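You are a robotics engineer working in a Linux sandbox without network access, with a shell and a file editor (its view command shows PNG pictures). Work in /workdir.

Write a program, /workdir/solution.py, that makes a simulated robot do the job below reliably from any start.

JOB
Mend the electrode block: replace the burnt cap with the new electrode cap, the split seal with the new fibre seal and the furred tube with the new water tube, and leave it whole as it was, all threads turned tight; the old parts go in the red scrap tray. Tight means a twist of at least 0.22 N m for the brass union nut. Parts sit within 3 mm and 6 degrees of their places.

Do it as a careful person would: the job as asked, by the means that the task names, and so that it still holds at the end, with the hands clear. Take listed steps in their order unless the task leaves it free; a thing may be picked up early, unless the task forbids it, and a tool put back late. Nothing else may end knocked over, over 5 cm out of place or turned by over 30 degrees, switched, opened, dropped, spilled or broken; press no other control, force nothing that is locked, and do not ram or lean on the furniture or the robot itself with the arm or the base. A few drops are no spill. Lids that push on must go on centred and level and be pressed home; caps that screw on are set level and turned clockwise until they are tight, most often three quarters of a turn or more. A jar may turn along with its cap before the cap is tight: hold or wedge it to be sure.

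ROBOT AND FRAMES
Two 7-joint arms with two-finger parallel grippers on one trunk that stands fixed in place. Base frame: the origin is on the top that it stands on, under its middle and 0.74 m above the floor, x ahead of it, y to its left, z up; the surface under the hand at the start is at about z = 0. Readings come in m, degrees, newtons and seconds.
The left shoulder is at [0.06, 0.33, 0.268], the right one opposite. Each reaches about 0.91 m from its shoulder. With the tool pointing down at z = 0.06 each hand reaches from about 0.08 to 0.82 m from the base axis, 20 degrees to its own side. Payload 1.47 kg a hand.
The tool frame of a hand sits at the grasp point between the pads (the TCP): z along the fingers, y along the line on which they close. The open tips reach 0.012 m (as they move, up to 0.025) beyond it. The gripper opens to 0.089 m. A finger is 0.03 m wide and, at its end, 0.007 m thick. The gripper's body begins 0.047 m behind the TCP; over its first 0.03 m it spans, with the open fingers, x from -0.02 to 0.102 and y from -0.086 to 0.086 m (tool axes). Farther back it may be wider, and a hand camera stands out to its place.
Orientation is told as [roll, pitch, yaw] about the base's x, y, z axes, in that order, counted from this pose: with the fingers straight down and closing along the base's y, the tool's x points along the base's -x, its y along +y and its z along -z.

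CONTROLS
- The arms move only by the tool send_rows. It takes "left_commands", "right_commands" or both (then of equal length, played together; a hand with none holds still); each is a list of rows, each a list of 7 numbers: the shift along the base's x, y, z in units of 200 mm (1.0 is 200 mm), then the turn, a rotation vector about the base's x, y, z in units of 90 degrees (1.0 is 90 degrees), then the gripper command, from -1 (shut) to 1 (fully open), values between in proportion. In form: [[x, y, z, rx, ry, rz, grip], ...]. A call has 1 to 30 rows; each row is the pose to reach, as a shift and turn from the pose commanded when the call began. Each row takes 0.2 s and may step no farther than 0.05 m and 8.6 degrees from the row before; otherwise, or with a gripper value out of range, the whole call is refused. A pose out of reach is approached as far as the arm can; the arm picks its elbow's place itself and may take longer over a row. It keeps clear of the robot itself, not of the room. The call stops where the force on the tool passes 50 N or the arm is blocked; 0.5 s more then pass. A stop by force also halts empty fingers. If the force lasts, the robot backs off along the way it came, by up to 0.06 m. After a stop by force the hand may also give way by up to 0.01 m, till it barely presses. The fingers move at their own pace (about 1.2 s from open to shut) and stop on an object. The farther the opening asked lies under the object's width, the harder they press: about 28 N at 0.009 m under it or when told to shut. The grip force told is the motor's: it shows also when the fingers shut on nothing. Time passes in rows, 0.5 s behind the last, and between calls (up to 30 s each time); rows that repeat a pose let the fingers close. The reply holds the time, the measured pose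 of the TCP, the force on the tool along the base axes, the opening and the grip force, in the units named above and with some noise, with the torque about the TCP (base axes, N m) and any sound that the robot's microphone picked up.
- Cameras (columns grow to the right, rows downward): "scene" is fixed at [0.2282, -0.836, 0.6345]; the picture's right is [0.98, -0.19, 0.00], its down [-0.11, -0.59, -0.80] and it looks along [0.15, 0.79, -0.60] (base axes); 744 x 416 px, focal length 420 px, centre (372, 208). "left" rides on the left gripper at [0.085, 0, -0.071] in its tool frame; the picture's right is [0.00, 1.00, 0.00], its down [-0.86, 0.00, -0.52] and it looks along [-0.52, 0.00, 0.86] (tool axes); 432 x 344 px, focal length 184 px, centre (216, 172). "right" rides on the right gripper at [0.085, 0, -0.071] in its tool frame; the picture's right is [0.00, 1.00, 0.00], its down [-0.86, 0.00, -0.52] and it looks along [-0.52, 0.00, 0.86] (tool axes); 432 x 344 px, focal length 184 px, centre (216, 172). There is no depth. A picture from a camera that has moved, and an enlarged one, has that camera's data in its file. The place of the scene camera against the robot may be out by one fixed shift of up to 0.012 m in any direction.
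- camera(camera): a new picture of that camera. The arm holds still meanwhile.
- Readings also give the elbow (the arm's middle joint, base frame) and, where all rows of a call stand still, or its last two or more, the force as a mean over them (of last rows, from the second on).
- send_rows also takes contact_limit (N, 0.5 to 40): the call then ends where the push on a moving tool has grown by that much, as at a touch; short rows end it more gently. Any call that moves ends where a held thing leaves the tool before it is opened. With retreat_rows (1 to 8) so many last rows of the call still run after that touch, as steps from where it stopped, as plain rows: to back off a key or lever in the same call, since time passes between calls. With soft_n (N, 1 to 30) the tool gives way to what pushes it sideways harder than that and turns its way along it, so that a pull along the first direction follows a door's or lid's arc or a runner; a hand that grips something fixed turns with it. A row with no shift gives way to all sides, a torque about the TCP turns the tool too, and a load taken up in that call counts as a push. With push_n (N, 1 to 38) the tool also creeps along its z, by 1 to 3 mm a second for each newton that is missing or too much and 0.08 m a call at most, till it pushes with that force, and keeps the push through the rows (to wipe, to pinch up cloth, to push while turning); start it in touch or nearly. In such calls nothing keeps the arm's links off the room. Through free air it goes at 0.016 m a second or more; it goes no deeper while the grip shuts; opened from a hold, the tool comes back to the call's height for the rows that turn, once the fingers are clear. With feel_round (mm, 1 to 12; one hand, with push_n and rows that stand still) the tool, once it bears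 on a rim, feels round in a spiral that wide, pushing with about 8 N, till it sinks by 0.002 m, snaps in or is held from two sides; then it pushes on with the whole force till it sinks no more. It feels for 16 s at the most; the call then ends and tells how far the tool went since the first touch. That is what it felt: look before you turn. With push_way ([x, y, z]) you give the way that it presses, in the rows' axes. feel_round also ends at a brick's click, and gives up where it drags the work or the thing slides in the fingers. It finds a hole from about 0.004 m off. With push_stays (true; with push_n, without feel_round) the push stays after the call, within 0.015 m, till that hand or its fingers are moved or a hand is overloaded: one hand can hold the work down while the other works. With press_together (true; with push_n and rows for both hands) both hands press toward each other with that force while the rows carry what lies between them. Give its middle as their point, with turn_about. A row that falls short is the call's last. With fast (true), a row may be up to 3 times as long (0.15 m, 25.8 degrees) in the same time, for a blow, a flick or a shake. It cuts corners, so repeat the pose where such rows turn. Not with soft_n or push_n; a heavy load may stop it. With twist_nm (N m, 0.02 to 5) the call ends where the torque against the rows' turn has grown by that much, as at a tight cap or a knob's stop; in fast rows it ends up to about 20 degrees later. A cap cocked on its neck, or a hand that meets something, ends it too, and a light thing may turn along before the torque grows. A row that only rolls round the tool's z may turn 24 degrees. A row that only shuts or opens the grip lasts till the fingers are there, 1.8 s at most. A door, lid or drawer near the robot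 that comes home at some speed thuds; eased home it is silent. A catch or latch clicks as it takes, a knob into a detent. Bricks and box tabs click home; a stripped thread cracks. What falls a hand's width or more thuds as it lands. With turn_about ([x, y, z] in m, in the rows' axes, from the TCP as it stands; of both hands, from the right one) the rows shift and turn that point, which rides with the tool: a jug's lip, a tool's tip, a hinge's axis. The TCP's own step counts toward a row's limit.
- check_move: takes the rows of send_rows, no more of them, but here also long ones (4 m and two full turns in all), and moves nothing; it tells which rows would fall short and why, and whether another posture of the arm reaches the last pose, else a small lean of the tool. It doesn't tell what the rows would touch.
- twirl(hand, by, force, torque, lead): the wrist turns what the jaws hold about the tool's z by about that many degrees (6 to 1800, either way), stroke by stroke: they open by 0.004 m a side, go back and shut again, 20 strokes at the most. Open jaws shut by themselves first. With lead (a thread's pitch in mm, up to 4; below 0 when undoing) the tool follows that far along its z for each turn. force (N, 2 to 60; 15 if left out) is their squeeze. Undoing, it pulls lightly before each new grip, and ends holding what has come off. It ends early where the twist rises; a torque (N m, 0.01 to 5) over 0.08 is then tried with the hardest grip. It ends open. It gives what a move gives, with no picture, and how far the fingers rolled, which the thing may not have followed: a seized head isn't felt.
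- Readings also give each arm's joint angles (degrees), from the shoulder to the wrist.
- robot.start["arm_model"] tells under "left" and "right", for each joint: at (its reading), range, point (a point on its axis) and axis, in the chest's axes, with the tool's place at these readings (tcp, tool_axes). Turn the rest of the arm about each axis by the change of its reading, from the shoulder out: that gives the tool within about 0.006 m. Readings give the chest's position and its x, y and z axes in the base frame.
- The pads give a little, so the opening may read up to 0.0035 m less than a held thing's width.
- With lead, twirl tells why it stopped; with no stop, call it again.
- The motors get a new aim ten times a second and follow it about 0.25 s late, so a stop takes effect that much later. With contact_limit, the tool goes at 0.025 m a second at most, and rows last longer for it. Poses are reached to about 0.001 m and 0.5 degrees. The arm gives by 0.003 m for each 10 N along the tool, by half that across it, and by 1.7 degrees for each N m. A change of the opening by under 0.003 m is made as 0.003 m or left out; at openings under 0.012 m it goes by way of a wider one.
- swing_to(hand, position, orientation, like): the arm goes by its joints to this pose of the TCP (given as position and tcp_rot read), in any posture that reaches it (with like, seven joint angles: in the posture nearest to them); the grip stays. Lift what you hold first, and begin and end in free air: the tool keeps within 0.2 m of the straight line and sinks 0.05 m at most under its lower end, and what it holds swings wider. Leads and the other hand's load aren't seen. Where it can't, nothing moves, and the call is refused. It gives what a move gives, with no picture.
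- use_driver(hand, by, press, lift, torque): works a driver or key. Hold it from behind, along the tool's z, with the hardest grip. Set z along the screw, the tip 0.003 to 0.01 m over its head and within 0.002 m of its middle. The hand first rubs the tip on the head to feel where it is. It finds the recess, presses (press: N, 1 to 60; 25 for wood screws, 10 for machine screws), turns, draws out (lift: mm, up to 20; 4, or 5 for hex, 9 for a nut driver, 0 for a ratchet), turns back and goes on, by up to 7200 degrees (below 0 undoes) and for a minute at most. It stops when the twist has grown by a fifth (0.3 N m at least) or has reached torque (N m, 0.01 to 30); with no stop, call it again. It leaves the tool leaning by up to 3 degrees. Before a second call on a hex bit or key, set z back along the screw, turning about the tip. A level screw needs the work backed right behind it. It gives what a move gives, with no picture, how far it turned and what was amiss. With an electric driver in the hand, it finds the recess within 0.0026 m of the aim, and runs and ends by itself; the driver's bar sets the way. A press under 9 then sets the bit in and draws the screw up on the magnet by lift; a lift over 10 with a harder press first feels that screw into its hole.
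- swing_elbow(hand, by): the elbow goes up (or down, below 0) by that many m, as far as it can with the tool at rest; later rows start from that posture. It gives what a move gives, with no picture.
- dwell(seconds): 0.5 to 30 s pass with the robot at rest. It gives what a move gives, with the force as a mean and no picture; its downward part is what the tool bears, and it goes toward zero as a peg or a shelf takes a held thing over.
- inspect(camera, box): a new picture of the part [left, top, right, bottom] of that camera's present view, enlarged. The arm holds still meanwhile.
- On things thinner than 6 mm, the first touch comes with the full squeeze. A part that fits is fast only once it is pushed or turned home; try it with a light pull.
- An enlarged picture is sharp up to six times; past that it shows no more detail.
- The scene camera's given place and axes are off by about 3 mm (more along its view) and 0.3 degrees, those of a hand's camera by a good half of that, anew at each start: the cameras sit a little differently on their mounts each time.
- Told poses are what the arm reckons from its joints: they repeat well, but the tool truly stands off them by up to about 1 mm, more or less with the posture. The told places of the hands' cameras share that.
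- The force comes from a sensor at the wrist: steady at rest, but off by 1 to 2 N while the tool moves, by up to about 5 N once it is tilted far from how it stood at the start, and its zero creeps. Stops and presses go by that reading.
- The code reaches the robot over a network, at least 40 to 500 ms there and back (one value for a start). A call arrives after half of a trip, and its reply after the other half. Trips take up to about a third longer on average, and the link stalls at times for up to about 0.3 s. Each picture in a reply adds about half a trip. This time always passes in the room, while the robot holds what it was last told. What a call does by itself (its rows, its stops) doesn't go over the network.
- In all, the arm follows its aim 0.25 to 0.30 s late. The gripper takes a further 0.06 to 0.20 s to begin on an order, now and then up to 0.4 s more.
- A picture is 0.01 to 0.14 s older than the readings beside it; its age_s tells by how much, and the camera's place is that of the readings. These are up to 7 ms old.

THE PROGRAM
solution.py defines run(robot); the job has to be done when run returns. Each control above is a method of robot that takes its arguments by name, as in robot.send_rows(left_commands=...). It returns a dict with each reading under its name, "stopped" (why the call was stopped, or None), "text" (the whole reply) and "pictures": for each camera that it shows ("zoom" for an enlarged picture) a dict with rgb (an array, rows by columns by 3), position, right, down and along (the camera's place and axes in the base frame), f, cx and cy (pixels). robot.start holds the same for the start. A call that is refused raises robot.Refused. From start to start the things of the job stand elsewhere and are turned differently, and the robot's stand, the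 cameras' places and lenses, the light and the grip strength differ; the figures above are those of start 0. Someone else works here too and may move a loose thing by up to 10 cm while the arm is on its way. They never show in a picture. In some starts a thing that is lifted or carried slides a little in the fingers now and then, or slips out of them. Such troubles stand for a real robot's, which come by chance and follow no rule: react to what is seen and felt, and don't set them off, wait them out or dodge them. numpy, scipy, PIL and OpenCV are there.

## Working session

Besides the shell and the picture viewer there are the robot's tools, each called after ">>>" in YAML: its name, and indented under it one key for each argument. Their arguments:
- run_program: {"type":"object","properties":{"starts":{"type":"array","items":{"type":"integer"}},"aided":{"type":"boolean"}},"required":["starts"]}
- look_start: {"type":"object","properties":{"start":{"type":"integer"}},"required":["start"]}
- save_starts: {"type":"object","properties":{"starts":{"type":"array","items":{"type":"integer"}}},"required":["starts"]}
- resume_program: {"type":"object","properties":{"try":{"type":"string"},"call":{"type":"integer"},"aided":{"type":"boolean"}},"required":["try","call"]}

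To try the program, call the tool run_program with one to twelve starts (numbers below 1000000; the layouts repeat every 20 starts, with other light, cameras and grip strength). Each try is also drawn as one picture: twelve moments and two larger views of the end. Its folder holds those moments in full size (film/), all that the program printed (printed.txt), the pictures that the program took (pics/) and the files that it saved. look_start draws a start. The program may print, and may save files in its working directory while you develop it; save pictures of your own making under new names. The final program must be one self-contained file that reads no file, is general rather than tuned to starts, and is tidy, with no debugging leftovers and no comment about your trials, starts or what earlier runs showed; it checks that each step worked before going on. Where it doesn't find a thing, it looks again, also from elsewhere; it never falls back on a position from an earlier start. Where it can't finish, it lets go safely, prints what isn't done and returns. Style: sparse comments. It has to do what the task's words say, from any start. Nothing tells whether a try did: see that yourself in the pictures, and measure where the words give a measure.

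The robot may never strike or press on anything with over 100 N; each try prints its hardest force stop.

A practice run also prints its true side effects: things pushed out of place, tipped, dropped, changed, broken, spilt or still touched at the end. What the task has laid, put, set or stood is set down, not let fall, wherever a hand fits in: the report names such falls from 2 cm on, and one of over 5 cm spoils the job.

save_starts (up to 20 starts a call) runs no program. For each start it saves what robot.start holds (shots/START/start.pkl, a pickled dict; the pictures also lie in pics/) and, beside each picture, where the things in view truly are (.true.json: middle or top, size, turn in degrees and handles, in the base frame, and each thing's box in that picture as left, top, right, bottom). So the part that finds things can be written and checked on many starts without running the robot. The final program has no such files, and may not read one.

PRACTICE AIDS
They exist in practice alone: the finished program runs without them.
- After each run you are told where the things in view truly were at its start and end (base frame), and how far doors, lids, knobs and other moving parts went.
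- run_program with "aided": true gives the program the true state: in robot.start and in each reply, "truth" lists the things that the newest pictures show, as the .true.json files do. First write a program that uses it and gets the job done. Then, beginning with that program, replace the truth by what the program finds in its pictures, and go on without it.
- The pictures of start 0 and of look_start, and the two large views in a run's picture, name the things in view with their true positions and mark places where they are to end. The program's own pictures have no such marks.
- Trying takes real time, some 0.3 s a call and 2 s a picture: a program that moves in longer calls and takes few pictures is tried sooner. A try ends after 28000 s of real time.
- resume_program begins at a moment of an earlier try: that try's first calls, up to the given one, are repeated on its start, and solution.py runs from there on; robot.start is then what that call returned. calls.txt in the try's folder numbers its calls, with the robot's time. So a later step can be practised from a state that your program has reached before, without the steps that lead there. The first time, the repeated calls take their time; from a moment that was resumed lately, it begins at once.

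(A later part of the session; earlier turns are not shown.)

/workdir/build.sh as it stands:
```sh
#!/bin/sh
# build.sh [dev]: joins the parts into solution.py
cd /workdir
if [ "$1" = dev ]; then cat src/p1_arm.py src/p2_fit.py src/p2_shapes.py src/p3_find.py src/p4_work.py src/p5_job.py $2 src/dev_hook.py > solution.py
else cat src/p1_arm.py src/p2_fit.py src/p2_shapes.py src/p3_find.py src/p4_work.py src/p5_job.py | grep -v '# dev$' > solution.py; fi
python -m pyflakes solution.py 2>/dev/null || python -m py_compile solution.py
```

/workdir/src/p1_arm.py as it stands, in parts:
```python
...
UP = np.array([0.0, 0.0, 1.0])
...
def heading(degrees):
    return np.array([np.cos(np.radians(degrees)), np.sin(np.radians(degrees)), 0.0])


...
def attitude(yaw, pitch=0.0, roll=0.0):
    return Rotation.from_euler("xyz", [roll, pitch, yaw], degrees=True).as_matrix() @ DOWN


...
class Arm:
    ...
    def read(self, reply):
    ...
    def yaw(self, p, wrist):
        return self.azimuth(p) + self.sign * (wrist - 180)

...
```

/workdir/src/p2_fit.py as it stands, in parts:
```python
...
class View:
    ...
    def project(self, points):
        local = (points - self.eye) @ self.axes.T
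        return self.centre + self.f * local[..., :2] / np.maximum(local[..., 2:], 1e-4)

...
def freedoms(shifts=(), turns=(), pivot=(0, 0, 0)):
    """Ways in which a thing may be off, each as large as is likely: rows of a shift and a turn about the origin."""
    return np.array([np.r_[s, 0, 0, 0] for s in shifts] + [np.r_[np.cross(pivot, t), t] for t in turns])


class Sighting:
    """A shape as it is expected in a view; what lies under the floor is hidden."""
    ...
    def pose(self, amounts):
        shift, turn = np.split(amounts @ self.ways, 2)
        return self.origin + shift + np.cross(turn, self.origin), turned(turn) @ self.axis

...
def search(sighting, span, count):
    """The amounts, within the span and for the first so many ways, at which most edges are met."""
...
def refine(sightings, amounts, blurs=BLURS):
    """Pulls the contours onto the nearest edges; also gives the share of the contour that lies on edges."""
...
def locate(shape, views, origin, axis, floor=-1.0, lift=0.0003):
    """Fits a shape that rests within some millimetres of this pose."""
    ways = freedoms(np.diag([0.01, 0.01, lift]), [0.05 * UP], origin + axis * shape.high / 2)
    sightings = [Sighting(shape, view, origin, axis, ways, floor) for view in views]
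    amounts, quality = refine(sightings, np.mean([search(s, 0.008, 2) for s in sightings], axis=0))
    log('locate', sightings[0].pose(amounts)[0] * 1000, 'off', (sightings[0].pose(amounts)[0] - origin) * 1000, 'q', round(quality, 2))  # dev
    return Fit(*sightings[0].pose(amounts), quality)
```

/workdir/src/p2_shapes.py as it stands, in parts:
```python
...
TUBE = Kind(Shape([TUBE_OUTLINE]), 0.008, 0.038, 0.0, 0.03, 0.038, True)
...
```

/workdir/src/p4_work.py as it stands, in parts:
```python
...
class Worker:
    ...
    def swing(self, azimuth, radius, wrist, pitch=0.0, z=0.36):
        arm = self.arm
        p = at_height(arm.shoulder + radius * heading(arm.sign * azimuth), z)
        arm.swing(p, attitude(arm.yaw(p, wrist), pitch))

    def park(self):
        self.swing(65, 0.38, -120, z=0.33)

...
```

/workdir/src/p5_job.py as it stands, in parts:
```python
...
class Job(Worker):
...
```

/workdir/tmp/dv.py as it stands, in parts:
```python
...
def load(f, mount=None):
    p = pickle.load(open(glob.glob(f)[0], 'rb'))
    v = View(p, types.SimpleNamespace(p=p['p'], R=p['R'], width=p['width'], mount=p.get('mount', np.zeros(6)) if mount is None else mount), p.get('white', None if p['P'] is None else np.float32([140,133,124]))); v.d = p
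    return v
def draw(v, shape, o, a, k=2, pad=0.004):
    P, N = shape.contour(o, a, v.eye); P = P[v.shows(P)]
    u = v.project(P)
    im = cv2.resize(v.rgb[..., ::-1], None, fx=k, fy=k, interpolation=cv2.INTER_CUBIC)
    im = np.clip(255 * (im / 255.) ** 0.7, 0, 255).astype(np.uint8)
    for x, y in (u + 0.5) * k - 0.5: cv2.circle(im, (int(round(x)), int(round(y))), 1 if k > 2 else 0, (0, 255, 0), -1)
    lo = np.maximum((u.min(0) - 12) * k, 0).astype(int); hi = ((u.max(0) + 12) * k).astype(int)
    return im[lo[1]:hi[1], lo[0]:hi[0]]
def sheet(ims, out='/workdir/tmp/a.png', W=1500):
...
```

```bash
cd /workdir; grep -n -E "^(28[6-9]|29[0-9]|30[0-3]) " runs/031_start35/moves.txt | cut -c1-330; grep -E "c(28[6-9]|29[0-9]|30[0-3]) " runs/031_start35/log.txt | cut -c1-300; echo; cut -c1-220 runs/031_start32/log.txt | grep -v hyp
```

```text
226:286 546.3 l send<roll<roll_to<unscrew (15, ([ 0., -0.,  0.])) {} -> [ 399.6 -235.2   92. ] [  0.   -0.1 -10.9] F [-0.5  0.4 -0.2] w 0.048 0.1 j [  54   46    8   73   -7   61 -128] 
227:287 550.6 l send<roll<unscrew<grip (15, ([-0.  ,  0.  ,  1.67])) {} -> [ 399.7 -234.9   93.8] [  0.    0.1 -70.3] F [0.2 3.4 0.1] w 0.0381 27.6 j [ 86  54 -44  71  38  69 150] 
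228:288 554.8 l send<roll<roll_to<unscrew (15, ([ 0., -0.,  0.])) {} -> [ 399.7 -235.5   93.3] [  0.    0.  -11.2] F [-0.6  0.2 -0.3] w 0.048 0.1 j [  55   46    6   73   -5   62 -130] 
229:289 558.8 l send<roll<unscrew<grip (15, ([-0.  , -0.  ,  1.67])) {} -> [ 399.3 -235.1   95.2] [  0.2   0.  -70.9] F [ 0.1  0.6 -1.1] w 0.0372 27.6 j [ 86  54 -45  71  38  69 150] 
230:290 560.3 l send<follow<move<feel (4, ([0., 0., 7.])) {'contact_limit': 4} -> [ 399.1 -235.2  101.8] [  0.1   0.  -71.1] F [-0.5  0.1 -1.2] w 0.0372 28.2 j [ 86  54 -45  71  37  69 150] 
231:291 567.0 l send<follow<travel<carry (30, ([-80.84,  -5.79,  84.6 ])) {} -> [ 318.5 -241.4  186.9] [-0.2  0.1 85.7] F [-0.7  0.1 -1.3] w 0.0372 27.8 j [ 76  34 -14  78   8  69 -33] 
232:292 569.7 l send<follow<travel<carry (17, ([ -36.5,    1.4, -130.5])) {} -> [ 289.9 -240.4  186.2] [ 0.2 -0.2 11.5] F [-1.  -0.2 -1.4] w 0.0372 27.5 j [  69   30   -1   82    0   67 -101] 
233:293 570.8 l send<follow<move<swing (2, ([-0. , -0. , 33.8])) {} -> [ 289.8 -240.7  219.7] [ 0.2 -0.2 11.6] F [-0.6  0.  -1.4] w 0.0372 28.1 j [  68   30    0   78    0   72 -100] 
234:295 572.0 l send<follow<travel<carry (9, ([  -7.8,    0.7, -163.3])) {} -> [ 288.8 -239.9  217.5] [ 0.1 -0.2 10.6] F [-0.7  0.  -1.1] w 0.0372 27.5 j [  68   29    0   79    0   72 -101] 
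235:297 573.3 l send<follow<travel<carry (9, ([  -6.8,   -0.1, -161.1])) {} -> [ 288.9 -240.   217.5] [ 0.1 -0.2 10.6] F [-0.8  0.  -1.2] w 0.0372 28.3 j [  68   29    0   79    0   72 -101] 
236:298 574.5 l swing<swing_down<travel<carry swing_to {} -> [ 282.2 -239.6  230.3] [ 0.  -0.2 -8.8] F [-0.4  0.3 -0.9] w 0.0372 28.2 j [  66   28    4   78   -2   73 -119] 
237:299 576.5 l send<follow<swing_down<travel (7, ([  -0.2,   -0.4, -173.9])) {} -> [ 282.1 -240.6   56.5] [ 0.1  0.2 -8.7] F [-0.6  0.2 -0.4] w 0.0372 27.7 j [  66   39    3   91   -2   50 -118] 
238:300 578.7 l send<follow<move<feel (6, ([  0.,   0., -22.])) {'contact_limit': 2.5} -> [ 282.2 -240.1   34.6] [ 0.2  0.2 -8.7] F [-0.6  0.2  0.5] w 0.0372 27.9 j [  66   41    3   91   -3   48 -118] stopped in row 6 (left hand): the force on the tool changed by as much as was asked; the c
239:301 580.0 l send<jaws<let_go<set_aside (1, ([0., 0., 0.])) {} -> [ 282.2 -240.1   34.5] [ 0.2  0.2 -8.7] F [-0.5 -0.2 -0.4] w 0.0495 0.0 j [  66   41    3   91   -3   48 -118] 
240:302 583.3 l send<follow<travel<hover (13, ([117.6 ,   4.69, 133.14])) {} -> [ 399.7 -235.6  167.6] [-0.2  0.1 36.1] F [-0.6  0.1  0. ] w 0.0357 0.1 j [ 62  42  -5  67   3  71 -87] 
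[551s c287 p59] undo 2 [0.2 3.4 0.1] [-0.07 -0.05 -0.02] 0.0381 [ 86.   54.5 -44.5  71.2  37.7  68.9 150.4]
[559s c289 p59] undo 3 [ 0.1  0.6 -1.1] [-0.01 -0.07  0.01] 0.0372 [ 86.4  54.4 -44.8  71.3  37.8  68.8 149.8]
[570s c292 p59] send_rows ['left hand out of reach, approached as far as the arm can: row 10 (row 10: the arm would meet the other arm; short by 0.002 m and 5.0 degrees)']
[570s c292 p59] NOTE short [ 289.9 -240.4  186.2] [ 282.  -240.    56.4] [  68.8   30.4   -0.9   82.3    0.3   67.4 -100.6]
[572s c295 p59] send_rows ['left hand out of reach, approached as far as the arm can: row 2 (row 2: the arm would meet the other arm; short by 0.009 m and 6.0 degrees)']
[572s c295 p59] NOTE short [ 288.8 -239.9  217.5] [ 282.  -240.    56.4] [  68.4   29.3   -0.3   78.9   -0.1   71.9 -101.3]
[573s c297 p59] send_rows ['left hand out of reach, approached as far as the arm can: row 2 (row 2: the arm would meet the other arm; short by 0.011 m and 6.0 degrees)']
[573s c297 p59] NOTE short [ 288.9 -240.   217.5] [ 282.  -240.    56.4] [  68.4   29.3   -0.3   78.9   -0.1   71.9 -101.2]
[579s c300 p59] lower nut True [0.1  0.04 0.2 ]
[583s c303 p60] locate [ 399.61 -235.66   48.18] off [-0.2  -0.25  0.15] q 0.46
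[583s c303 p60]    colour shank 1.0

[32s c10 p3] bench [352.71 103.93   0.  ] [445.5  446.48  18.  ] [410.28 317.03  18.  ] [ 288.9  -344.54   32.  ]
[42s c18 p7] calibrate right [350.26 104.13  -0.09] [ 2.52 -1.96 -3.53] [-0.12 -0.02 -0.06] 0.6
[45s c20 p8] locate [350.21 104.05 105.97] off [-0.06 -0.08 -0.03] q 0.83
[45s c20 p8]    colour burnt cap 1.0
[50s c23 p8] grip burnt cap 0.0199 27.5 [0. 0. 1.] [-3.75  0.    0.  ]
[51s c24 p8] send_rows ['heard: pop']
[64s c29 p9] lower burnt cap True [ 0.78  0.6  -0.13]
[64s c30 p10] red 1.0 [ 328.64 -373.98    4.  ]
[83s c43 p14] calibrate left [349.87  34.62  -0.04] [ 0.87 -0.57 -1.41] [0.17 0.09 0.06] 0.65
[89s c47 p16] locate [350.16 104.72   0.03] off [-0.55  0.11  0.03] q 0.57
[96s c52 p18] recognise new cap [121.17 210.61  10.07] (array([116.87, 206.63,  -1.04]), array([ 0.01, -0.02,  1.  ]), np.float64(0.9217279960225512))
[102s c55 p19] locate [117.59 207.02  -1.09] off [ 0.72  0.38 -0.04] q 0.89
[102s c55 p19]    colour new cap 1.0
[108s c59 p19] grip new cap 0.0196 27.7 [0. 0. 1.] [ 86.25 -17.37  -0.  ]
[112s c61 p19] send_rows ['heard: thud', 'stopped in row 8 (left hand): the held thing left the tool; the commanded pose is now the measured one']
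[114s c62 p19] SLIP new cap [172.75 136.26 153.43] 0.0 23.1
[121s c68 p22] recognise new cap [172.73 136.24  10.  ] (array([161.02,  94.1 ,  11.04]), array([ 0.36,  0.91, -0.21]), np.float64(0.8869724154786061))
[129s c71 p23] locate [161.32  94.82  10.95] off [ 0.3   0.73 -0.09] q 0.75
[129s c71 p23]    colour new cap 0.95
[134s c74 p23] grip new cap 0.0196 28.0 [ 0.35  0.91 -0.21] [69.93  0.    0.  ]
[138s c76 p23] send_rows ['heard: thud', 'stopped in row 7 (left hand): the held thing left the tool; the commanded pose is now the measured one']
[140s c77 p23] SLIP new cap [164.24  86.29 163.32] 0.0 22.8
[148s c84 p26] recognise new cap [167.64  96.51  10.  ] None
[160s c91 p29] recognise new cap [153.36  -1.01   8.4 ] (array([163.62,  -6.48,  11.19]), array([-0.88,  0.43, -0.21]), np.float64(0.8670210907647484))
[165s c93 p30] locate [163.53  -6.79  11.23] off [-0.09 -0.3   0.04] q 0.76
[165s c93 p30]    colour new cap 1.0
[172s c98 p30] grip new cap 0.0196 27.5 [-0.87  0.44 -0.21] [-24.19   0.     0.  ]
[176s c100 p30] send_rows ['left hand out of reach, approached as far as the arm can: row 12 (row 12: the arm would meet the other arm; short by 0.032 m and 2.0 degrees)']
[176s c100 p30] NOTE short [ 161.5 -177.7  180.5] [ 153.65 -278.24   50.19] [ 109.6   19.2  -37.5  103.9   18.3   67.7 -143.9]
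[177s c101 p30] send_rows ['left hand out of reach, approached as far as the arm can: row 1 (row 1: the arm would meet the other arm; short by 0.01 m and 0.0 degrees)']
[178s c103 p30] send_rows ['left hand out of reach, approached as far as the arm can: row 2 (row 2: the arm would meet the other arm; short by 0.034 m and 2.0 degrees)']
[178s c103 p30] NOTE short [ 161.3 -177.2  189.8] [ 153.65 -278.24   50.19] [ 109.5   18.3  -37.5  103.2   17.6   68.9 -143.3]
[179s c104 p30] send_rows ['left hand out of reach, approached as far as the arm can: row 1 (row 1: the arm would meet the other arm; short by 0.015 m and 0.0 degrees)']
[181s c106 p30] send_rows ['left hand out of reach, approached as far as the arm can: row 2 (row 2: the arm would meet the other arm; short by 0.034 m and 2.0 degrees)']
[181s c106 p30] NOTE short [ 161.3 -177.2  189.8] [ 153.65 -278.24   50.19] [ 109.5   18.3  -37.5  103.2   17.6   68.9 -143.3]
[181s c107 p30] send_rows ['left hand out of reach, approached as far as the arm can: row 1 (row 1: the arm would meet the other arm; short by 0.015 m and 0.0 degrees)']
[183s c109 p30] send_rows ['left hand out of reach, approached as far as the arm can: row 2 (row 2: the arm would meet the other arm; short by 0.034 m and 2.0 degrees)']
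[183s c109 p30] NOTE short [ 161.3 -177.2  189.8] [ 153.65 -278.24   50.19] [ 109.5   18.3  -37.5  103.2   17.6   68.9 -143.3]
[183s c110 p30] send_rows ['left hand out of reach, approached as far as the arm can: row 1 (row 1: the arm would meet the other arm; short by 0.015 m and 0.0 degrees)']
[188s c113 p30] lower new cap True [0.44 0.14 1.12]
[192s c116 p30] send_rows ['left hand out of reach, approached as far as the arm can: row 6 (row 6: the arm would meet the other arm; short by 0.011 m and 0.0 degrees)']
```

View /workdir/runs/031_start35/film.png

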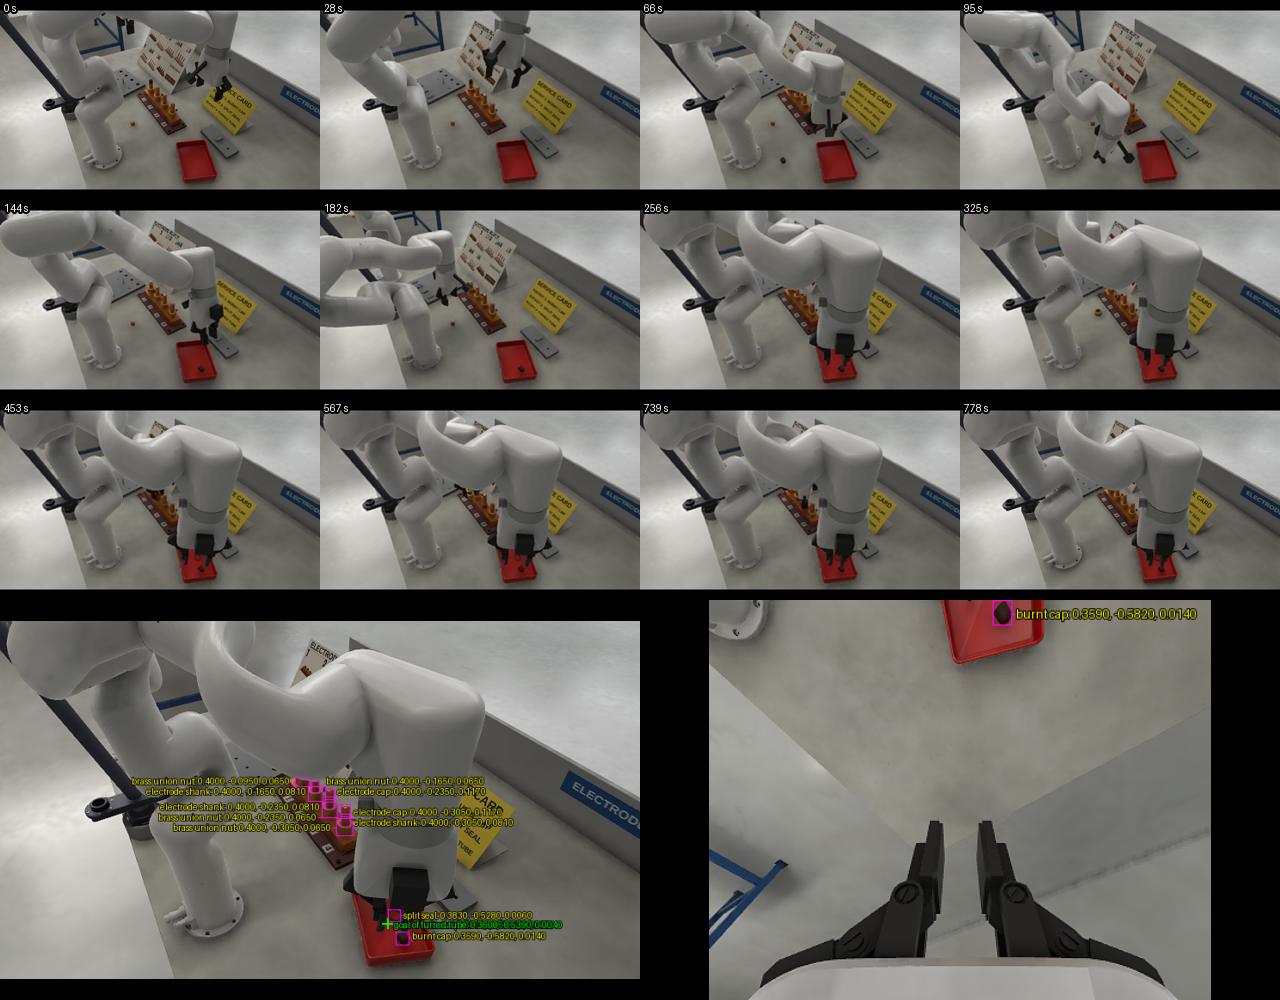

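```bash
cd /workdir && cat > tmp/e5.py <<'E'

def run(robot):
    job = Job(robot)
    res = []
    for arm, other in ((job.left, job.right), (job.right, job.left)):
        job.arm = other; job.park()
        job.arm = arm
        for wrist in (-120, 0, 120):
            p0 = np.array([0.36, 0.05 * arm.sign, 0.25]); arm.swing(p0, attitude(arm.yaw(p0, wrist)))
            for z in (0.18, 0.04):
                for y in (0.1, 0.0, -0.08, -0.16, -0.24, -0.32):
                    y = y * arm.sign
                    xs = np.arange(0.40, 0.0, -0.02)
                    rows = []
                    for x in xs:
                        p = np.array([x, y, z]); R = attitude(arm.yaw(p, wrist))
                        rows.append([*map(float, (p - arm.p) / 0.2), *map(float, Rotation.from_matrix(R @ arm.R.T).as_rotvec(degrees=True) / 90), 0.0])
                    r = robot.check_move(**{arm.side + '_commands': rows})
                    open('map.txt', 'a').write(f"{arm.side} w{wrist} z{z} y{y}: {r['text'][:400]!r}\n")
E
sed -e 's/^            DEV\[.clock.\] = r.get/            if name == "check_move": return r\n&/' src/dev_hook.py > tmp/h.py && cp tmp/h.py src/dev_hook.py && ./build.sh dev tmp/e5.py
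```

```text
(no output)
```

>>> run_program:
  starts: [15]
  aided: true

```text
start 15: the program ran to its end; ended at 65 s after 82 calls; force stops 0; side effects: none; picture: runs/032_start15/film.png
truly, at the start (base frame, m): electrode shank middle [0.4, -0.095, 0.081], turned -90.0 degrees; fibre seal middle [0.179, 0.122, 0.028], turned -79.0 degrees; electrode shank middle [0.4, -0.165, 0.081], turned -90.0 degrees; water tube middle [0.311, 0.087, 0.032], turned -79.0 degrees; electrode shank middle [0.4, -0.235, 0.081], turned -90.0 degrees; electrode shank middle [0.4, -0.305, 0.081], turned -90.0 degrees; brass union nut middle [0.4, -0.095, 0.065], turned -90.0 degrees; electrode cap middle [0.229, -0.222, 0.011], turned -137.0 degrees; brass union nut middle [0.4, -0.165, 0.065], turned -90.0 degrees; electrode cap middle [0.4, -0.165, 0.117], turned -90.0 degrees; brass union nut middle [0.4, -0.235, 0.065], turned -90.0 degrees; electrode cap middle [0.4, -0.235, 0.117], turned -90.0 degrees; brass union nut middle [0.4, -0.305, 0.065], turned -90.0 degrees; electrode cap middle [0.4, -0.305, 0.117], turned -90.0 degrees; burnt cap middle [0.4, -0.095, 0.117], turned -90.0 degrees; scrap tray top [0.36, -0.539, 0.004], turned -113.0 degrees
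truly, at the end (base frame, m): electrode shank middle [0.4, -0.095, 0.081], turned -90.0 degrees; fibre seal middle [0.179, 0.122, 0.028], turned -79.0 degrees; electrode shank middle [0.4, -0.165, 0.081], turned -90.0 degrees; water tube middle [0.311, 0.087, 0.032], turned -79.0 degrees; electrode shank middle [0.4, -0.235, 0.081], turned -90.0 degrees; electrode shank middle [0.4, -0.305, 0.081], turned -90.0 degrees; brass union nut middle [0.4, -0.095, 0.065], turned -90.0 degrees; electrode cap middle [0.229, -0.222, 0.011], turned -137.0 degrees; brass union nut middle [0.4, -0.165, 0.065], turned -90.0 degrees; electrode cap middle [0.4, -0.165, 0.117], turned -90.0 degrees; brass union nut middle [0.4, -0.235, 0.065], turned -90.0 degrees; electrode cap middle [0.4, -0.235, 0.117], turned -90.0 degrees; brass union nut middle [0.4, -0.305, 0.065], turned -90.0 degrees; electrode cap middle [0.4, -0.305, 0.117], turned -90.0 degrees; burnt cap middle [0.4, -0.095, 0.117], turned -90.0 degrees; scrap tray top [0.36, -0.539, 0.004], turned -113.0 degrees
```

```bash
cd /workdir && ls -d runs/032*; head -3 runs/032_start15/map.txt
```

```text
runs/032_start15
left w-120 z0.18 y0.1: 'every row is in reach'
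left w-120 z0.18 y0.0: "left hand would fall short: row 20 (row 20: the arm would meet the robot's body; short by 0.006 m and 1.0 degrees; no clear posture reaches the last pose from here; it does with the tool turned by [-2.0, 15.0, 0.0] degrees about the base axes)"
left w-120 z0.18 y-0.08: "left hand would fall short: row 19, 20 (row 19: the arm would meet the robot's body; short by 0.017 m and 2.0 degrees; no clear posture reaches the last pose from here; it does with the tool turned by [9.0, 12.0, 0.0] degrees about the base axes)"
```

```bash
cd /workdir && python - <<'E'
import re
for l in open('runs/032_start15/map.txt'):
    h,t=l.split(':',1)
    m=re.search(r'short: row ([\d, ]+)\(row (\d+): ([^;]*);',t)
    print(h.ljust(28), ('x>%.2f  %s rows %s'%(0.42-0.02*int(m[2]), m[3][-16:], m[1])) if m else t[:40].strip())
E
```

```text
left w-120 z0.18 y0.1        'every row is in reach'
left w-120 z0.18 y0.0        x>0.02  the robot's body rows 20 
left w-120 z0.18 y-0.08      x>0.04  the robot's body rows 19, 20 
left w-120 z0.18 y-0.16      x>0.16  et the other arm rows 13, 14, 15, 16, 17, 18, 19, 20 
left w-120 z0.18 y-0.24      x>0.22  et the other arm rows 10, 11, 12, 13, 14, 15, 16, 17, 18, 19, 20 
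left w-120 z0.18 y-0.32      x>0.40  arm is stretched rows 1, 2, 3, 7, 8, 9, 10, 11, 12, 13, 14, 15, 16, 17, 18, 19, 20 
left w-120 z0.04 y0.1        x>0.04  the robot's body rows 19, 20 
left w-120 z0.04 y0.0        x>0.06  the robot's body rows 18, 19, 20 
left w-120 z0.04 y-0.08      x>0.02  the robot's body rows 20 
left w-120 z0.04 y-0.16      'every row is in reach'
left w-120 z0.04 y-0.24      x>0.20  et the other arm rows 11, 12, 13, 14, 15, 16, 17, 18, 19, 20 
left w-120 z0.04 y-0.32      x>0.40  arm is stretched rows 1, 9, 10, 11, 12, 13, 14, 15, 16, 17, 18, 19, 20 
left w0 z0.18 y0.1           'every row is in reach'
left w0 z0.18 y0.0           x>0.06  the robot's body rows 18, 19, 20 
left w0 z0.18 y-0.08         'every row is in reach'
left w0 z0.18 y-0.16         x>0.16  et the other arm rows 13, 14, 15, 16, 17, 18, 19, 20 
left w0 z0.18 y-0.24         x>0.26  et the other arm rows 8, 9, 10, 11, 12, 13, 14, 15, 16, 17, 18, 19, 20 
left w0 z0.18 y-0.32         x>0.40  arm is stretched rows 1, 2, 3, 10, 11, 12, 13, 14, 15, 16, 17, 18, 19, 20 
left w0 z0.04 y0.1           x>0.02  the robot's body rows 20 
left w0 z0.04 y0.0           x>0.10  the robot's body rows 16, 17, 18, 19, 20 
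left w0 z0.04 y-0.08         'every row is in reach'
left w0 z0.04 y-0.16         x>0.06  the robot's body rows 18, 19, 20 
left w0 z0.04 y-0.24         x>0.20  et the other arm rows 11, 12, 13, 14, 15, 16, 17, 18, 19, 20 
left w0 z0.04 y-0.32         x>0.40  arm is stretched rows 1, 10, 11, 12, 13, 14, 15, 16, 17, 18, 19, 20 
left w120 z0.18 y0.1         'every row is in reach'
left w120 z0.18 y0.0         x>0.02  the robot's body rows 20 
left w120 z0.18 y-0.08       'every row is in reach'
left w120 z0.18 y-0.16       x>0.10  et the other arm rows 16, 17, 18, 19, 20 
left w120 z0.18 y-0.24       x>0.22  et the other arm rows 10, 11, 12, 13, 14, 15, 16, 17, 18, 19, 20 
left w120 z0.18 y-0.32       x>0.40  arm is stretched rows 1, 2, 3, 4, 9, 10, 11, 12, 13, 14, 15, 16, 17, 18, 19, 20 
left w120 z0.04 y0.1         x>0.02  the robot's body rows 20 
left w120 z0.04 y0.0         x>0.08  the robot's body rows 17, 18, 19, 20 
left w120 z0.04 y-0.08       x>0.06  the robot's body rows 18, 19, 20 
left w120 z0.04 y-0.16       'every row is in reach'
left w120 z0.04 y-0.24       x>0.20  et the other arm rows 11, 12, 13, 14, 15, 16, 17, 18, 19, 20 
left w120 z0.04 y-0.32       x>0.40  arm is stretched rows 1, 10, 11, 12, 13, 14, 15, 16, 17, 18, 19, 20 
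right w-120 z0.18 y-0.1      'every row is in reach'
right w-120 z0.18 y-0.0      x>0.02  the robot's body rows 20 
right w-120 z0.18 y0.08      x>0.04  the robot's body rows 19, 20 
right w-120 z0.18 y0.16      x>0.16  et the other arm rows 13, 14, 15, 16, 17, 18, 19, 20 
right w-120 z0.18 y0.24      x>0.20  et the other arm rows 11, 12, 13, 14, 15, 16, 17, 18, 19, 20 
right w-120 z0.18 y0.32      x>0.40  arm is stretched rows 1, 2, 3, 7, 8, 9, 10, 11, 12, 13, 14, 15, 16, 17, 18, 19, 20 
right w-120 z0.04 y-0.1      x>0.04  the robot's body rows 19, 20 
right w-120 z0.04 y-0.0      x>0.06  the robot's body rows 18, 19, 20 
right w-120 z0.04 y0.08      x>0.08  the robot's body rows 17, 18, 19, 20 
right w-120 z0.04 y0.16      'every row is in reach'
right w-120 z0.04 y0.24      x>0.20  et the other arm rows 11, 12, 13, 14, 15, 16, 17, 18, 19, 20 
right w-120 z0.04 y0.32      x>0.40  arm is stretched rows 1, 9, 10, 11, 12, 13, 14, 15, 16, 17, 18, 19, 20 
right w0 z0.18 y-0.1         'every row is in reach'
right w0 z0.18 y-0.0         x>0.06  the robot's body rows 18, 19, 20 
right w0 z0.18 y0.08         'every row is in reach'
right w0 z0.18 y0.16         x>0.16  et the other arm rows 13, 14, 15, 16, 17, 18, 19, 20 
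right w0 z0.18 y0.24         x>0.26  et the other arm rows 8, 9, 10, 11, 12, 13, 14, 15, 16, 17, 18, 19, 20 
right w0 z0.18 y0.32         x>0.40  arm is stretched rows 1, 2, 3, 10, 11, 12, 13, 14, 15, 16, 17, 18, 19, 20 
right w0 z0.04 y-0.1         x>0.02  the robot's body rows 20 
right w0 z0.04 y-0.0         x>0.10  the robot's body rows 16, 17, 18, 19, 20 
right w0 z0.04 y0.08         'every row is in reach'
right w0 z0.04 y0.16         x>0.06  the robot's body rows 18, 19, 20 
right w0 z0.04 y0.24         x>0.20  et the other arm rows 11, 12, 13, 14, 15, 16, 17, 18, 19, 20 
right w0 z0.04 y0.32         x>0.40  arm is stretched rows 1, 10, 11, 12, 13, 14, 15, 16, 17, 18, 19, 20 
right w120 z0.18 y-0.1       'every row is in reach'
right w120 z0.18 y-0.0       x>0.02  the robot's body rows 20 
right w120 z0.18 y0.08       'every row is in reach'
right w120 z0.18 y0.16       x>0.10  et the other arm rows 16, 17, 18, 19, 20 
right w120 z0.18 y0.24       x>0.22  et the other arm rows 10, 11, 12, 13, 14, 15, 16, 17, 18, 19, 20 
right w120 z0.18 y0.32       x>0.40  arm is stretched rows 1, 2, 3, 9, 10, 11, 12, 13, 14, 15, 16, 17, 18, 19, 20 
right w120 z0.04 y-0.1       'every row is in reach'
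right w120 z0.04 y-0.0       x>0.06  the robot's body rows 18, 19, 20 
right w120 z0.04 y0.08       x>0.06  the robot's body rows 18, 19, 20 
right w120 z0.04 y0.16       'every row is in reach'
right w120 z0.04 y0.24       x>0.20  et the other arm rows 11, 12, 13, 14, 15, 16, 17, 18, 19, 20 
right w120 z0.04 y0.32       x>0.40  arm is stretched rows 1, 10, 11, 12, 13, 14, 15, 16, 17, 18, 19, 20 
```

```bash
cd /workdir && grep -v hyp runs/031_start34/log.txt | cut -c1-200 | sed -n 9,45p; echo; grep -v hyp runs/031_start35/log.txt | cut -c1-200 | sed -n 1,45p; echo; grep -v hyp runs/031_start30/log.txt | cut -c1-200 | grep -B4 -A8 -E "grip nut 0.0 |slid"; grep -v hyp runs/031_start31/log.txt | cut -c1-200 | sed -n 9,25p
```

```text
[84s c44 p14] calibrate left [400.3   85.27  -0.  ] [-0.26 -1.16  0.7 ] [-0.07  0.36  0.05] 0.49
[89s c48 p16] locate [399.26 154.65   0.17] off [-1.69 -0.62  0.17] q 0.51
[94s c52 p18] recognise new cap [225.15  93.13   4.64] (array([224.65,  97.91,   1.03]), array([-0.03, -0.05,  1.  ]), np.float64(0.9018518294876428))
[99s c54 p19] locate [224.25  97.83   0.94] off [-0.4  -0.08 -0.08] q 0.72
[99s c54 p19]    colour new cap 0.95
[103s c57 p19] grip new cap 0.0196 28.1 [0. 0. 1.] [5.34 0.   0.  ]
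[106s c59 p19] send_rows ['stopped in row 5 (left hand): the held thing left the tool; the commanded pose is now the measured one']
[108s c60 p19] SLIP new cap [223.98  98.34 119.15] 0.0 23.5
[111s c64 p21] locate [224.56  95.5    0.94] off [ 0.31 -2.33  0.  ] q 0.0
[111s c64 p21]    colour new cap 0.0
[115s c68 p23] recognise new cap [223.98  98.38  10.  ] None
[126s c74 p26] recognise new cap [238.1   31.9    8.42] (array([237.52,  20.8 ,  11.8 ]), array([ 0.04,  0.99, -0.16]), np.float64(0.8484795745028719))
[134s c76 p27] locate [237.41  21.65  11.74] off [-0.11  0.85 -0.07] q 0.57
[134s c76 p27]    colour new cap 0.86
[138s c79 p27] grip new cap 0.0196 28.2 [ 0.03  0.99 -0.16] [85.81  0.    0.  ]
[146s c83 p27] lower new cap True [-0.16 -0.21  0.34]
[153s c88 p29] recognise new cap [173.78 -96.18  10.  ] (array([ 167.73, -104.57,   11.15]), array([ 0.5 ,  0.85, -0.16]), np.float64(0.8581345418701631))
[164s c91 p30] locate [ 167.94 -104.35   10.95] off [ 0.21  0.22 -0.2 ] q 0.68
[164s c91 p30]    colour new cap 1.0
[168s c94 p30] grip new cap 0.02 28.1 [ 0.49  0.85 -0.16] [59.84 60.   -0.  ]
[178s c98 p30] NOTE lowered new cap True [-1.17 -0.24  5.1 ]
[178s c98 p30] lower new cap True [-1.17 -0.24  5.1 ]
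[183s c101 p31] locate [ 164.45 -100.81    0.  ] off [-9.55 -4.81  0.  ] q 0.11
[183s c101 p31]    colour new cap 0.83
[188s c105 p33] recognise new cap [172.84 -96.25  10.  ] (array([163.51, -96.59,   0.16]), array([0.05, 0.01, 1.  ]), np.float64(0.7894006225892476))
[198s c108 p34] locate [164.51 -97.93   0.11] off [ 0.99 -1.34 -0.05] q 0.82
[198s c108 p34]    colour new cap 1.0
[205s c115 p34] grip new cap 0.0196 28.2 [0. 0. 1.] [-16.36   0.     0.  ]
[211s c118 p35] regard new cap was [-0.58  0.   26.99] [0.1 0. ] seen [-0.94  0.42 28.15] [ 0.62 -0.06] q [0.91 0.85 0.49 0.49 0.83 0.79]
[213s c120 p35] insert new cap None [-0.2  -0.5   6.88]
[216s c121 p35] insert new cap {'force': 8, 'soft_n': 1} [ 0.88  0.74 -0.63]
[224s c125 p35] send_rows ['heard: snap']
[224s c125 p35] press [-0.9  1.4 21.4] [-0.36  0.95 -0.47]
[226s c128 p36] locate [399.99 155.15 106.08] off [ 0.72  0.51 -0.09] q 0.78
[226s c128 p36]    colour new cap 0.97
[228s c130 p37] locate [416.99 308.62  18.09] off [-2.69 -1.37  0.09] q 1.0
[233s c134 p39] locate [399.64  85.41   0.02] off [-0.65  0.14  0.02] q 0.5

[34s c10 p3] bench [397.43 -93.14   0.  ] [346.74 213.92  18.  ] [310.39  84.77  18.  ] [ 357.9  -529.42   32.  ]
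[44s c18 p7] calibrate right [399.76 -94.66  -0.07] [ 2.   -0.57 -2.03] [-0.09 -0.05 -0.01] 0.58
[47s c20 p8] locate [399.78 -94.91 105.98] off [ 0.03 -0.25 -0.02] q 0.77
[47s c20 p8]    colour burnt cap 1.0
[52s c23 p8] grip burnt cap 0.0201 28.1 [0. 0. 1.] [-25.3   0.    0. ]
[53s c24 p8] send_rows ['heard: pop']
[57s c25 p8] send_rows ['heard: thud', 'stopped in row 15 (right hand): the held thing left the tool; the commanded pose is now the measured one']
[59s c26 p8] SLIP burnt cap [ 332.22 -484.59  190.58] 0.0 23.3
[66s c32 p11] recognise burnt cap [ 332.18 -484.66   14.  ] None
[80s c39 p14] recognise burnt cap [ 471.46 -507.29    4.8 ] None
[87s c43 p16] recognise burnt cap [ 179.79 -430.79    8.7 ] (array([ 179.54, -420.32,   11.28]), array([ 0.04, -0.99, -0.14]), np.float64(0.8309748397245846))
[95s c46 p17] locate [ 179.95 -421.77   11.16] off [ 0.41 -1.44 -0.12] q 0.82
[95s c46 p17]    colour burnt cap 0.99
[100s c49 p17] grip burnt cap 0.0201 27.7 [ 0.04 -0.99 -0.14] [110.74 -13.15   0.  ]
[104s c51 p17] SLIP burnt cap [ 176.89 -422.94   31.63] 0.0 23.1
[113s c58 p20] recognise burnt cap [ 180.73 -433.13   10.  ] (array([ 189.86, -466.9 ,   10.92]), array([-0.28,  0.94, -0.17]), np.float64(0.8274481758404905))
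[121s c61 p21] locate [ 190.22 -467.2    10.99] off [ 0.36 -0.3   0.07] q 0.7
[121s c61 p21]    colour burnt cap 0.84
[127s c66 p21] grip burnt cap 0.0195 27.8 [-0.27  0.95 -0.17] [105.47  -8.84   0.  ]
[140s c71 p22] lower burnt cap True [0.46 0.9  1.08]
[140s c72 p23] red 1.0 [ 360.31 -583.57    4.  ]
[159s c85 p27] calibrate left [ 399.69 -165.63   -0.07] [ 0.16 -1.81 -1.34] [-0.06  0.1   0.09] 0.58
[164s c89 p29] locate [399.82 -95.37  -0.3 ] off [-0.39  0.26 -0.3 ] q 0.55
[178s c97 p31] recognise new cap [ 228.19 -222.56    4.31] (array([ 228.04, -221.57,   -0.83]), array([-0.03,  0.07,  1.  ]), np.float64(0.8972287548439843))
[187s c100 p32] locate [ 228.1  -221.92   -0.77] off [ 0.06 -0.35  0.06] q 0.78
[187s c100 p32]    colour new cap 1.0
[191s c103 p32] grip new cap 0.0195 27.5 [0. 0. 1.] [-117.3   -4.8    0. ]
[201s c107 p32] lower new cap True [ 0.16 -0.68 -0.87]
[216s c114 p33] locate [ 280.93 -228.73    0.  ] off [-1.07 -0.73  0.  ] q 0.83
[216s c114 p33]    colour new cap 1.0
[220s c117 p33] grip new cap 0.0195 28.3 [0. 0. 1.] [-8.3  0.   0. ]
[226s c120 p34] regard new cap was [-0.4 -0.  27. ] [-0.3  0. ] seen [-1.15 -0.7  26.38] [ 0.34 -0.04] q [0.84 0.44 0.43 0.41 0.78 0.38]
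[229s c123 p34] insert new cap None [ 0.22 -0.09  6.03]
[231s c124 p34] insert new cap {'force': 8, 'soft_n': 1} [ 0.74 -0.56  1.94]
[239s c128 p34] send_rows ['heard: snap']
[239s c128 p34] press [ 0.   0.6 20.9] [-0.42  0.97  0.1 ]
[241s c131 p35] locate [400.24 -95.39 105.74] off [ 0.42 -0.02  0.04] q 0.73
[241s c131 p35]    colour new cap 1.0
[244s c133 p36] locate [380.44  38.9   18.1 ] off [-0.17  1.77  0.1 ] q 1.0
[249s c137 p38] locate [ 399.69 -165.64   -0.08] off [ 0.   -0.01 -0.08] q 0.67
[256s c139 p39] locate [ 399.67 -165.85   53.89] off [-0.02 -0.21 -0.04] q 0.52
[256s c139 p39]    colour nut 0.65
[267s c144 p39] undo 0 [-0.5  1.3 -0.1] [-0.03 -0.03  0.  ] 0.0381 [ 92.3  44.5 -47.9  92.1  36.9  60.2 135.2]
[275s c146 p39] undo 1 [0.5 2.4 0. ] [-0.02 -0.06 -0.01] 0.0375 [ 94.1  46.1 -50.9  91.4  39.1  62.1 149.2]
[284s c148 p39] undo 2 [-0.1  1.3 -0.6] [-0.13 -0.02  0.01] 0.0375 [ 94.   46.2 -51.   90.9  39.   62.7 150. ]

[317s c188 p42] regard shank was [ 0.46  0.   60.22] [-0.1 -0. ] seen [ 0.57  0.41 60.45] [-0.68  0.17] q [0.65 0.61 0.33 0.33 0.57 0.51]
[322s c190 p42] insert shank None [ 0.32 -0.01 -1.41]
[326s c193 p43] locate [282.92  84.89  -0.23] off [ 0.92  0.89 -0.23] q 0.7
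[326s c193 p43]    colour nut 0.87
[330s c196 p43] grip nut 0.0 22.3 [0. 0. 1.] [12.05  0.    0.  ]
[333s c199 p44] locate [290.83  91.92   0.01] off [8.83 7.92 0.01] q 0.0
[333s c199 p44]    colour nut 0.0
[338s c203 p46] recognise nut [282.92  84.89  19.  ] None
[354s c211 p49] recognise nut [262.14 148.94   8.68] (array([259.02, 148.44,  -0.05]), array([0.01, 0.02, 1.  ]), np.float64(0.9181399809650634))
[364s c214 p50] locate [258.36 149.02  -0.49] off [-0.66  0.58 -0.44] q 0.64
[364s c214 p50]    colour nut 0.87
[369s c217 p50] grip nut 0.0371 27.6 [0. 0. 1.] [17.61  0.    0.  ]
[373s c220 p51] regard nut was [-0.03  0.   34.49] [-0.2  0. ] seen [-1.31  0.71 34.71] [-0.25 -0.03] q [0.88 0.83 0.17 0.13 0.83 0.78]
--
[562s c319 p62] locate [393.5  355.5    6.02] off [0.18 1.05 0.02] q 0.83
[562s c319 p62]    colour tube 1.0
[567s c322 p62] grip tube 0.0082 27.8 [0. 0. 1.] [64.18  0.    0.  ]
[573s c325 p63] regard tube was [-0.18  0.   63.18] [ 0.2 -0. ] seen [-2.96 -0.3  65.37] [-0.28  0.67] q [0.68 0.61 0.45 0.39 0.61 0.7 ]
[573s c325 p63] NOTE slid tube [-2.78 -0.3   2.19] [-0.28  0.67] 0.7
[577s c327 p63] insert tube None [ 0.28  0.13 13.14]
[591s c328 p63] insert tube {'force': 6, 'rows': 2, 'feel_round': 4} [ 3.04  1.18 -3.88]
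[593s c331 p64] locate [399.45  15.25  30.74] off [0.26 0.25 0.03] q 0.94
[593s c331 p64]    colour tube 0.99
[595s c333 p65] locate [398.49  15.42  62.58] off [-0.71  0.42 -0.13] q 0.48
[595s c333 p65]    colour seal 0.88
[598s c335 p66] locate [430.29 278.74   5.85] off [ 0.05 -0.21 -0.15] q 0.56
[598s c335 p66]    colour shank 1.0
[91s c45 p14] calibrate left [349.84 -13.56  -0.06] [ 1.53 -0.29 -2.22] [-0.13  0.25  0.05] 0.6
[97s c49 p16] locate [349.8   56.69  -0.02] off [-0.95  0.25 -0.02] q 0.47
[103s c53 p18] recognise new cap [115.    -9.34   6.46] (array([115.58,  -8.14,  -0.89]), array([0.01, 0.01, 1.  ]), np.float64(0.9154168414218085))
[108s c55 p19] locate [116.19  -8.01  -0.82] off [0.61 0.13 0.07] q 0.86
[108s c55 p19]    colour new cap 0.97
[113s c58 p19] grip new cap 0.0 22.7 [0. 0. 1.] [39.35  0.    0.  ]
[121s c63 p21] recognise new cap [116.19  -8.01  10.  ] None
[136s c70 p24] recognise new cap [101.04  76.05   8.31] (array([100.31,  75.19,  -0.13]), array([0.06, 0.01, 1.  ]), np.float64(0.8758160044392236))
[150s c75 p25] locate [100.75  75.16  -0.17] off [ 0.44 -0.03 -0.04] q 0.8
[150s c75 p25]    colour new cap 0.97
[157s c80 p25] grip new cap 0.0201 27.6 [0. 0. 1.] [-20.99   0.     0.  ]
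[162s c83 p26] regard new cap was [-0.3   0.   27.97] [ 0.2 -0. ] seen [-1.39  0.96 27.65] [ 1.78 -0.15] q [0.87 0.19 0.22 0.15 0.85 0.8 ]
[166s c85 p26] insert new cap None [ 0.1  -0.2   1.64]
[174s c89 p26] send_rows ['heard: snap']
[174s c89 p26] press [-1.   1.7 23.1] [ 0.4  -0.49  0.02]
[176s c92 p27] locate [349.86  56.52 105.95] off [ 0.06 -0.17 -0.03] q 0.8
[176s c92 p27]    colour new cap 0.94
```

```bash
cd /workdir && cat > tmp/t13.py <<'E'
exec(open('/workdir/tmp/dv.py').read())
def log(*a): pass
v = load('runs/031_start30/063_*.pkl'); d = v.d
p, R = d['p'], d['R']; x, y, z = R.T
origin, axis = p + R @ d['grasp'][0], R @ d['grasp'][1]
ims = []
for slid, loose in [(0, 0.0005), (0.004, 0.0005), (0, 0.004), (0.006, 0.004)]:
    ways = freedoms([0.003 * UP, loose * x, 0.0005 * y], [0.05 * y, 0.01 * x], p + 0.016 * z)
    s = Sighting(TUBE.shape, v, origin - UP * slid, axis, ways[[0, 3, 1, 2, 4]])
    a, q = refine([s], search(s, 0.003, 2 if loose < 0.001 else 3))
    o, ax = s.pose(a)
    print(slid, loose, R.T @ (o - p) * 1000, np.degrees(R.T @ ax)[:2], round(q, 2))
    ims.append(draw(v, TUBE.shape, o, ax, k=3))
sheet(ims)
E
python tmp/t13.py
```

```text
0 0.0005 [-1.13 -0.2  62.3 ] [ 1.45 -0.11] 0.68
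0.004 0.0005 [-1.3  -0.2  62.56] [ 1.42 -0.11] 0.66
0 0.004 [-0.66 -0.22 61.51] [ 1.86 -0.08] 0.69
0.006 0.004 [-2.96 -0.3  65.37] [-0.28  0.67] 0.83
```

View /workdir/tmp/a.png

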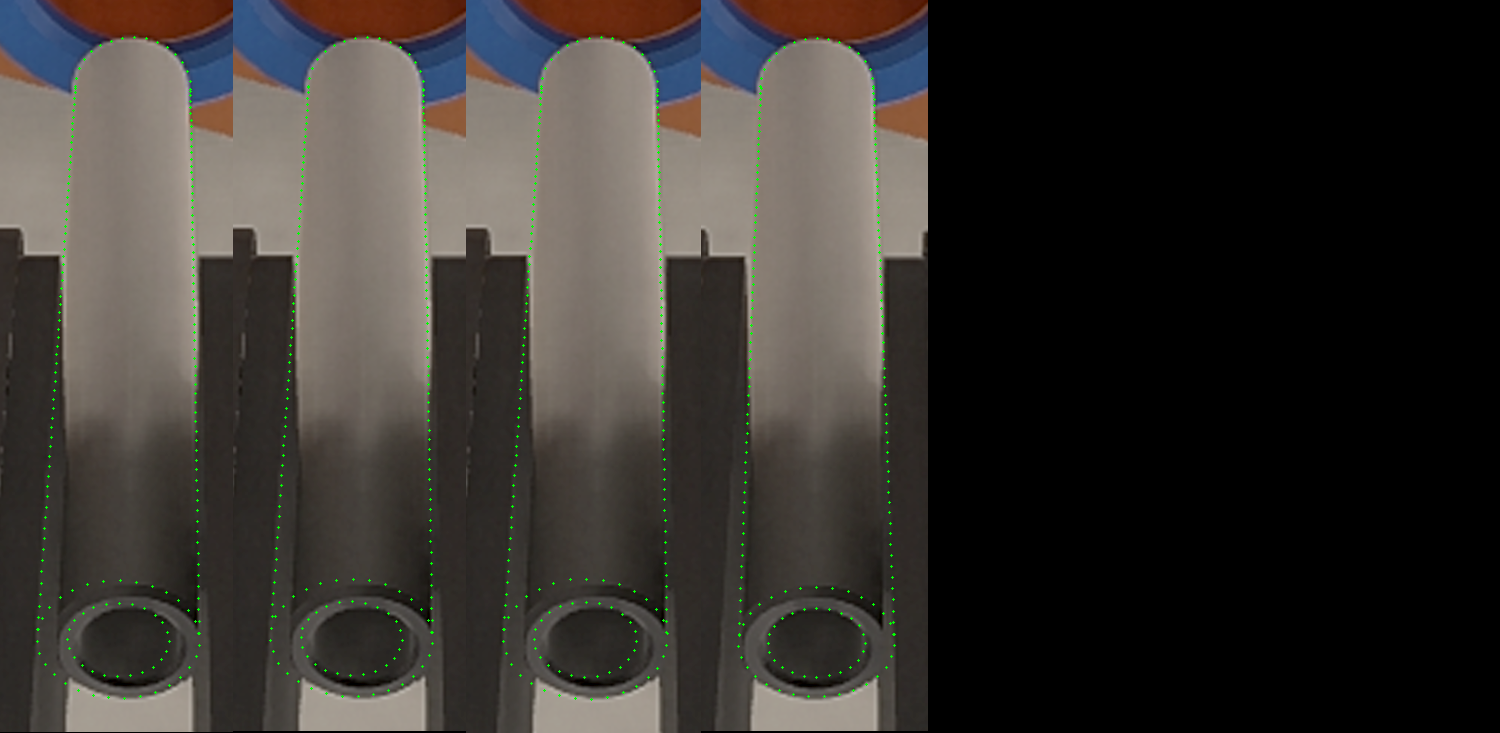

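```bash
cd /workdir && grep -h -E "regard tube|insert tube" runs/03[01]*/log.txt | cut -c1-170; cat > tmp/t14.py <<'E'
exec(open('/workdir/tmp/dv.py').read())
def log(*a): pass
ims=[]
for f in ['runs/031_start30/062_*','runs/031_start30/064_*','runs/030_start28/055_*','runs/030_start28/056_*']:
    v = load(f); P = v.d['P']
    if v.d['held']: o, a = v.d['p'] + v.d['R'] @ v.d['grasp'][0], UP
    else: o, a, q = locate(TUBE.shape, [v], P - UP * 0.026, UP)
    u = v.project(o + a * 0.052).astype(int)
    im = v.rgb[max(u[1] - 40,0):u[1] + 40, u[0] - 40:u[0] + 40, ::-1]
    im = np.clip(255 * (im / 255.) ** 0.6, 0, 255).astype(np.uint8)
    im = cv2.resize(im, None, fx=4.5, fy=4.5, interpolation=cv2.INTER_CUBIC)
    for r in (0.004, 0.0025):
        for t in range(0, 360, 15):
            w = (v.project(o + a * 0.052 + r * heading(t)) - [u[0] - 40, max(u[1] - 40, 0)] + 0.5) * 4.5
            cv2.circle(im, tuple(w.astype(int).tolist()), 1, (0, 255, 0), -1)
    ims.append(im)
sheet(ims)
E
python tmp/t14.py
```

```text
[554s c308 p53] regard tube was [ 0.04  0.   63.15] [0. 0.] seen [-1.62 -0.39 63.93] [ 0.1  -0.01] q [0.75 0.71 0.47 0.38 0.77 0.73]
[558s c310 p53] insert tube None [ 0.69  0.07 -0.81]
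[528s c284 p53] regard tube was [ 0.25 -0.   62.94] [0.2 0. ] seen [ 0.32  0.75 63.59] [ 0.23 -0.13] q [0.69 0.61 0.45 0.43 0.68 0.37]
[534s c288 p53] insert tube None [-0.04 -0.02 14.33]
[552s c289 p53] insert tube {'force': 6, 'rows': 2, 'feel_round': 4} [-2.19  0.53 -1.87]
[590s c316 p56] regard tube was [ 0.07  0.   62.96] [-0.2 -0. ] seen [ 0.03  0.08 63.45] [-0.09  0.05] q [0.87 0.82 0.68 0.56 0.8  0.73]
[594s c319 p56] insert tube None [ 0.19  0.07 15.34]
[613s c320 p56] insert tube {'force': 6, 'rows': 2, 'feel_round': 4} [ 1.52  0.18 -1.56]
[573s c325 p63] regard tube was [-0.18  0.   63.18] [ 0.2 -0. ] seen [-2.96 -0.3  65.37] [-0.28  0.67] q [0.68 0.61 0.45 0.39 0.61 0.7 ]
[577s c327 p63] insert tube None [ 0.28  0.13 13.14]
[591s c328 p63] insert tube {'force': 6, 'rows': 2, 'feel_round': 4} [ 3.04  1.18 -3.88]
[617s c314 p59] regard tube was [ 0.11  0.   63.53] [0.2 0. ] seen [ 0.29  1.05 64.49] [ 0.07 -0.34] q [0.73 0.69 0.5  0.48 0.72 0.61]
[623s c316 p59] insert tube None [ 0.11  0.51 -1.03]
[562s c283 p53] regard tube was [ 0.21  0.   63.54] [ 0.3 -0. ] seen [-0.31  0.4  63.86] [ 0.89 -0.26] q [0.79 0.75 0.45 0.4  0.71 0.59]
[566s c285 p53] insert tube None [ 0.1   0.22 14.91]
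[570s c286 p53] insert tube {'force': 6, 'rows': 2, 'feel_round': 4} [-0.12  0.82 -0.59]
[645s c371 p71] regard tube was [-0.31  0.   62.94] [ 0.4 -0. ] seen [-0.78 -0.17 63.19] [1.04 0.31] q [0.83 0.75 0.61 0.49 0.8  0.68]
[649s c373 p71] insert tube None [ 0.2  -0.03 -0.36]
[654s c348 p67] regard tube was [-0.11  0.   63.77] [-0.1  0. ] seen [ 0.92 -0.   61.85] [ 1.27 -0.28] q [0.72 0.67 0.59 0.49 0.77 0.59]
[658s c351 p67] insert tube None [ 0.06  0.35 18.06]
[665s c352 p67] insert tube {'force': 6, 'rows': 2, 'feel_round': 4} [-2.71  0.14  1.88]
```

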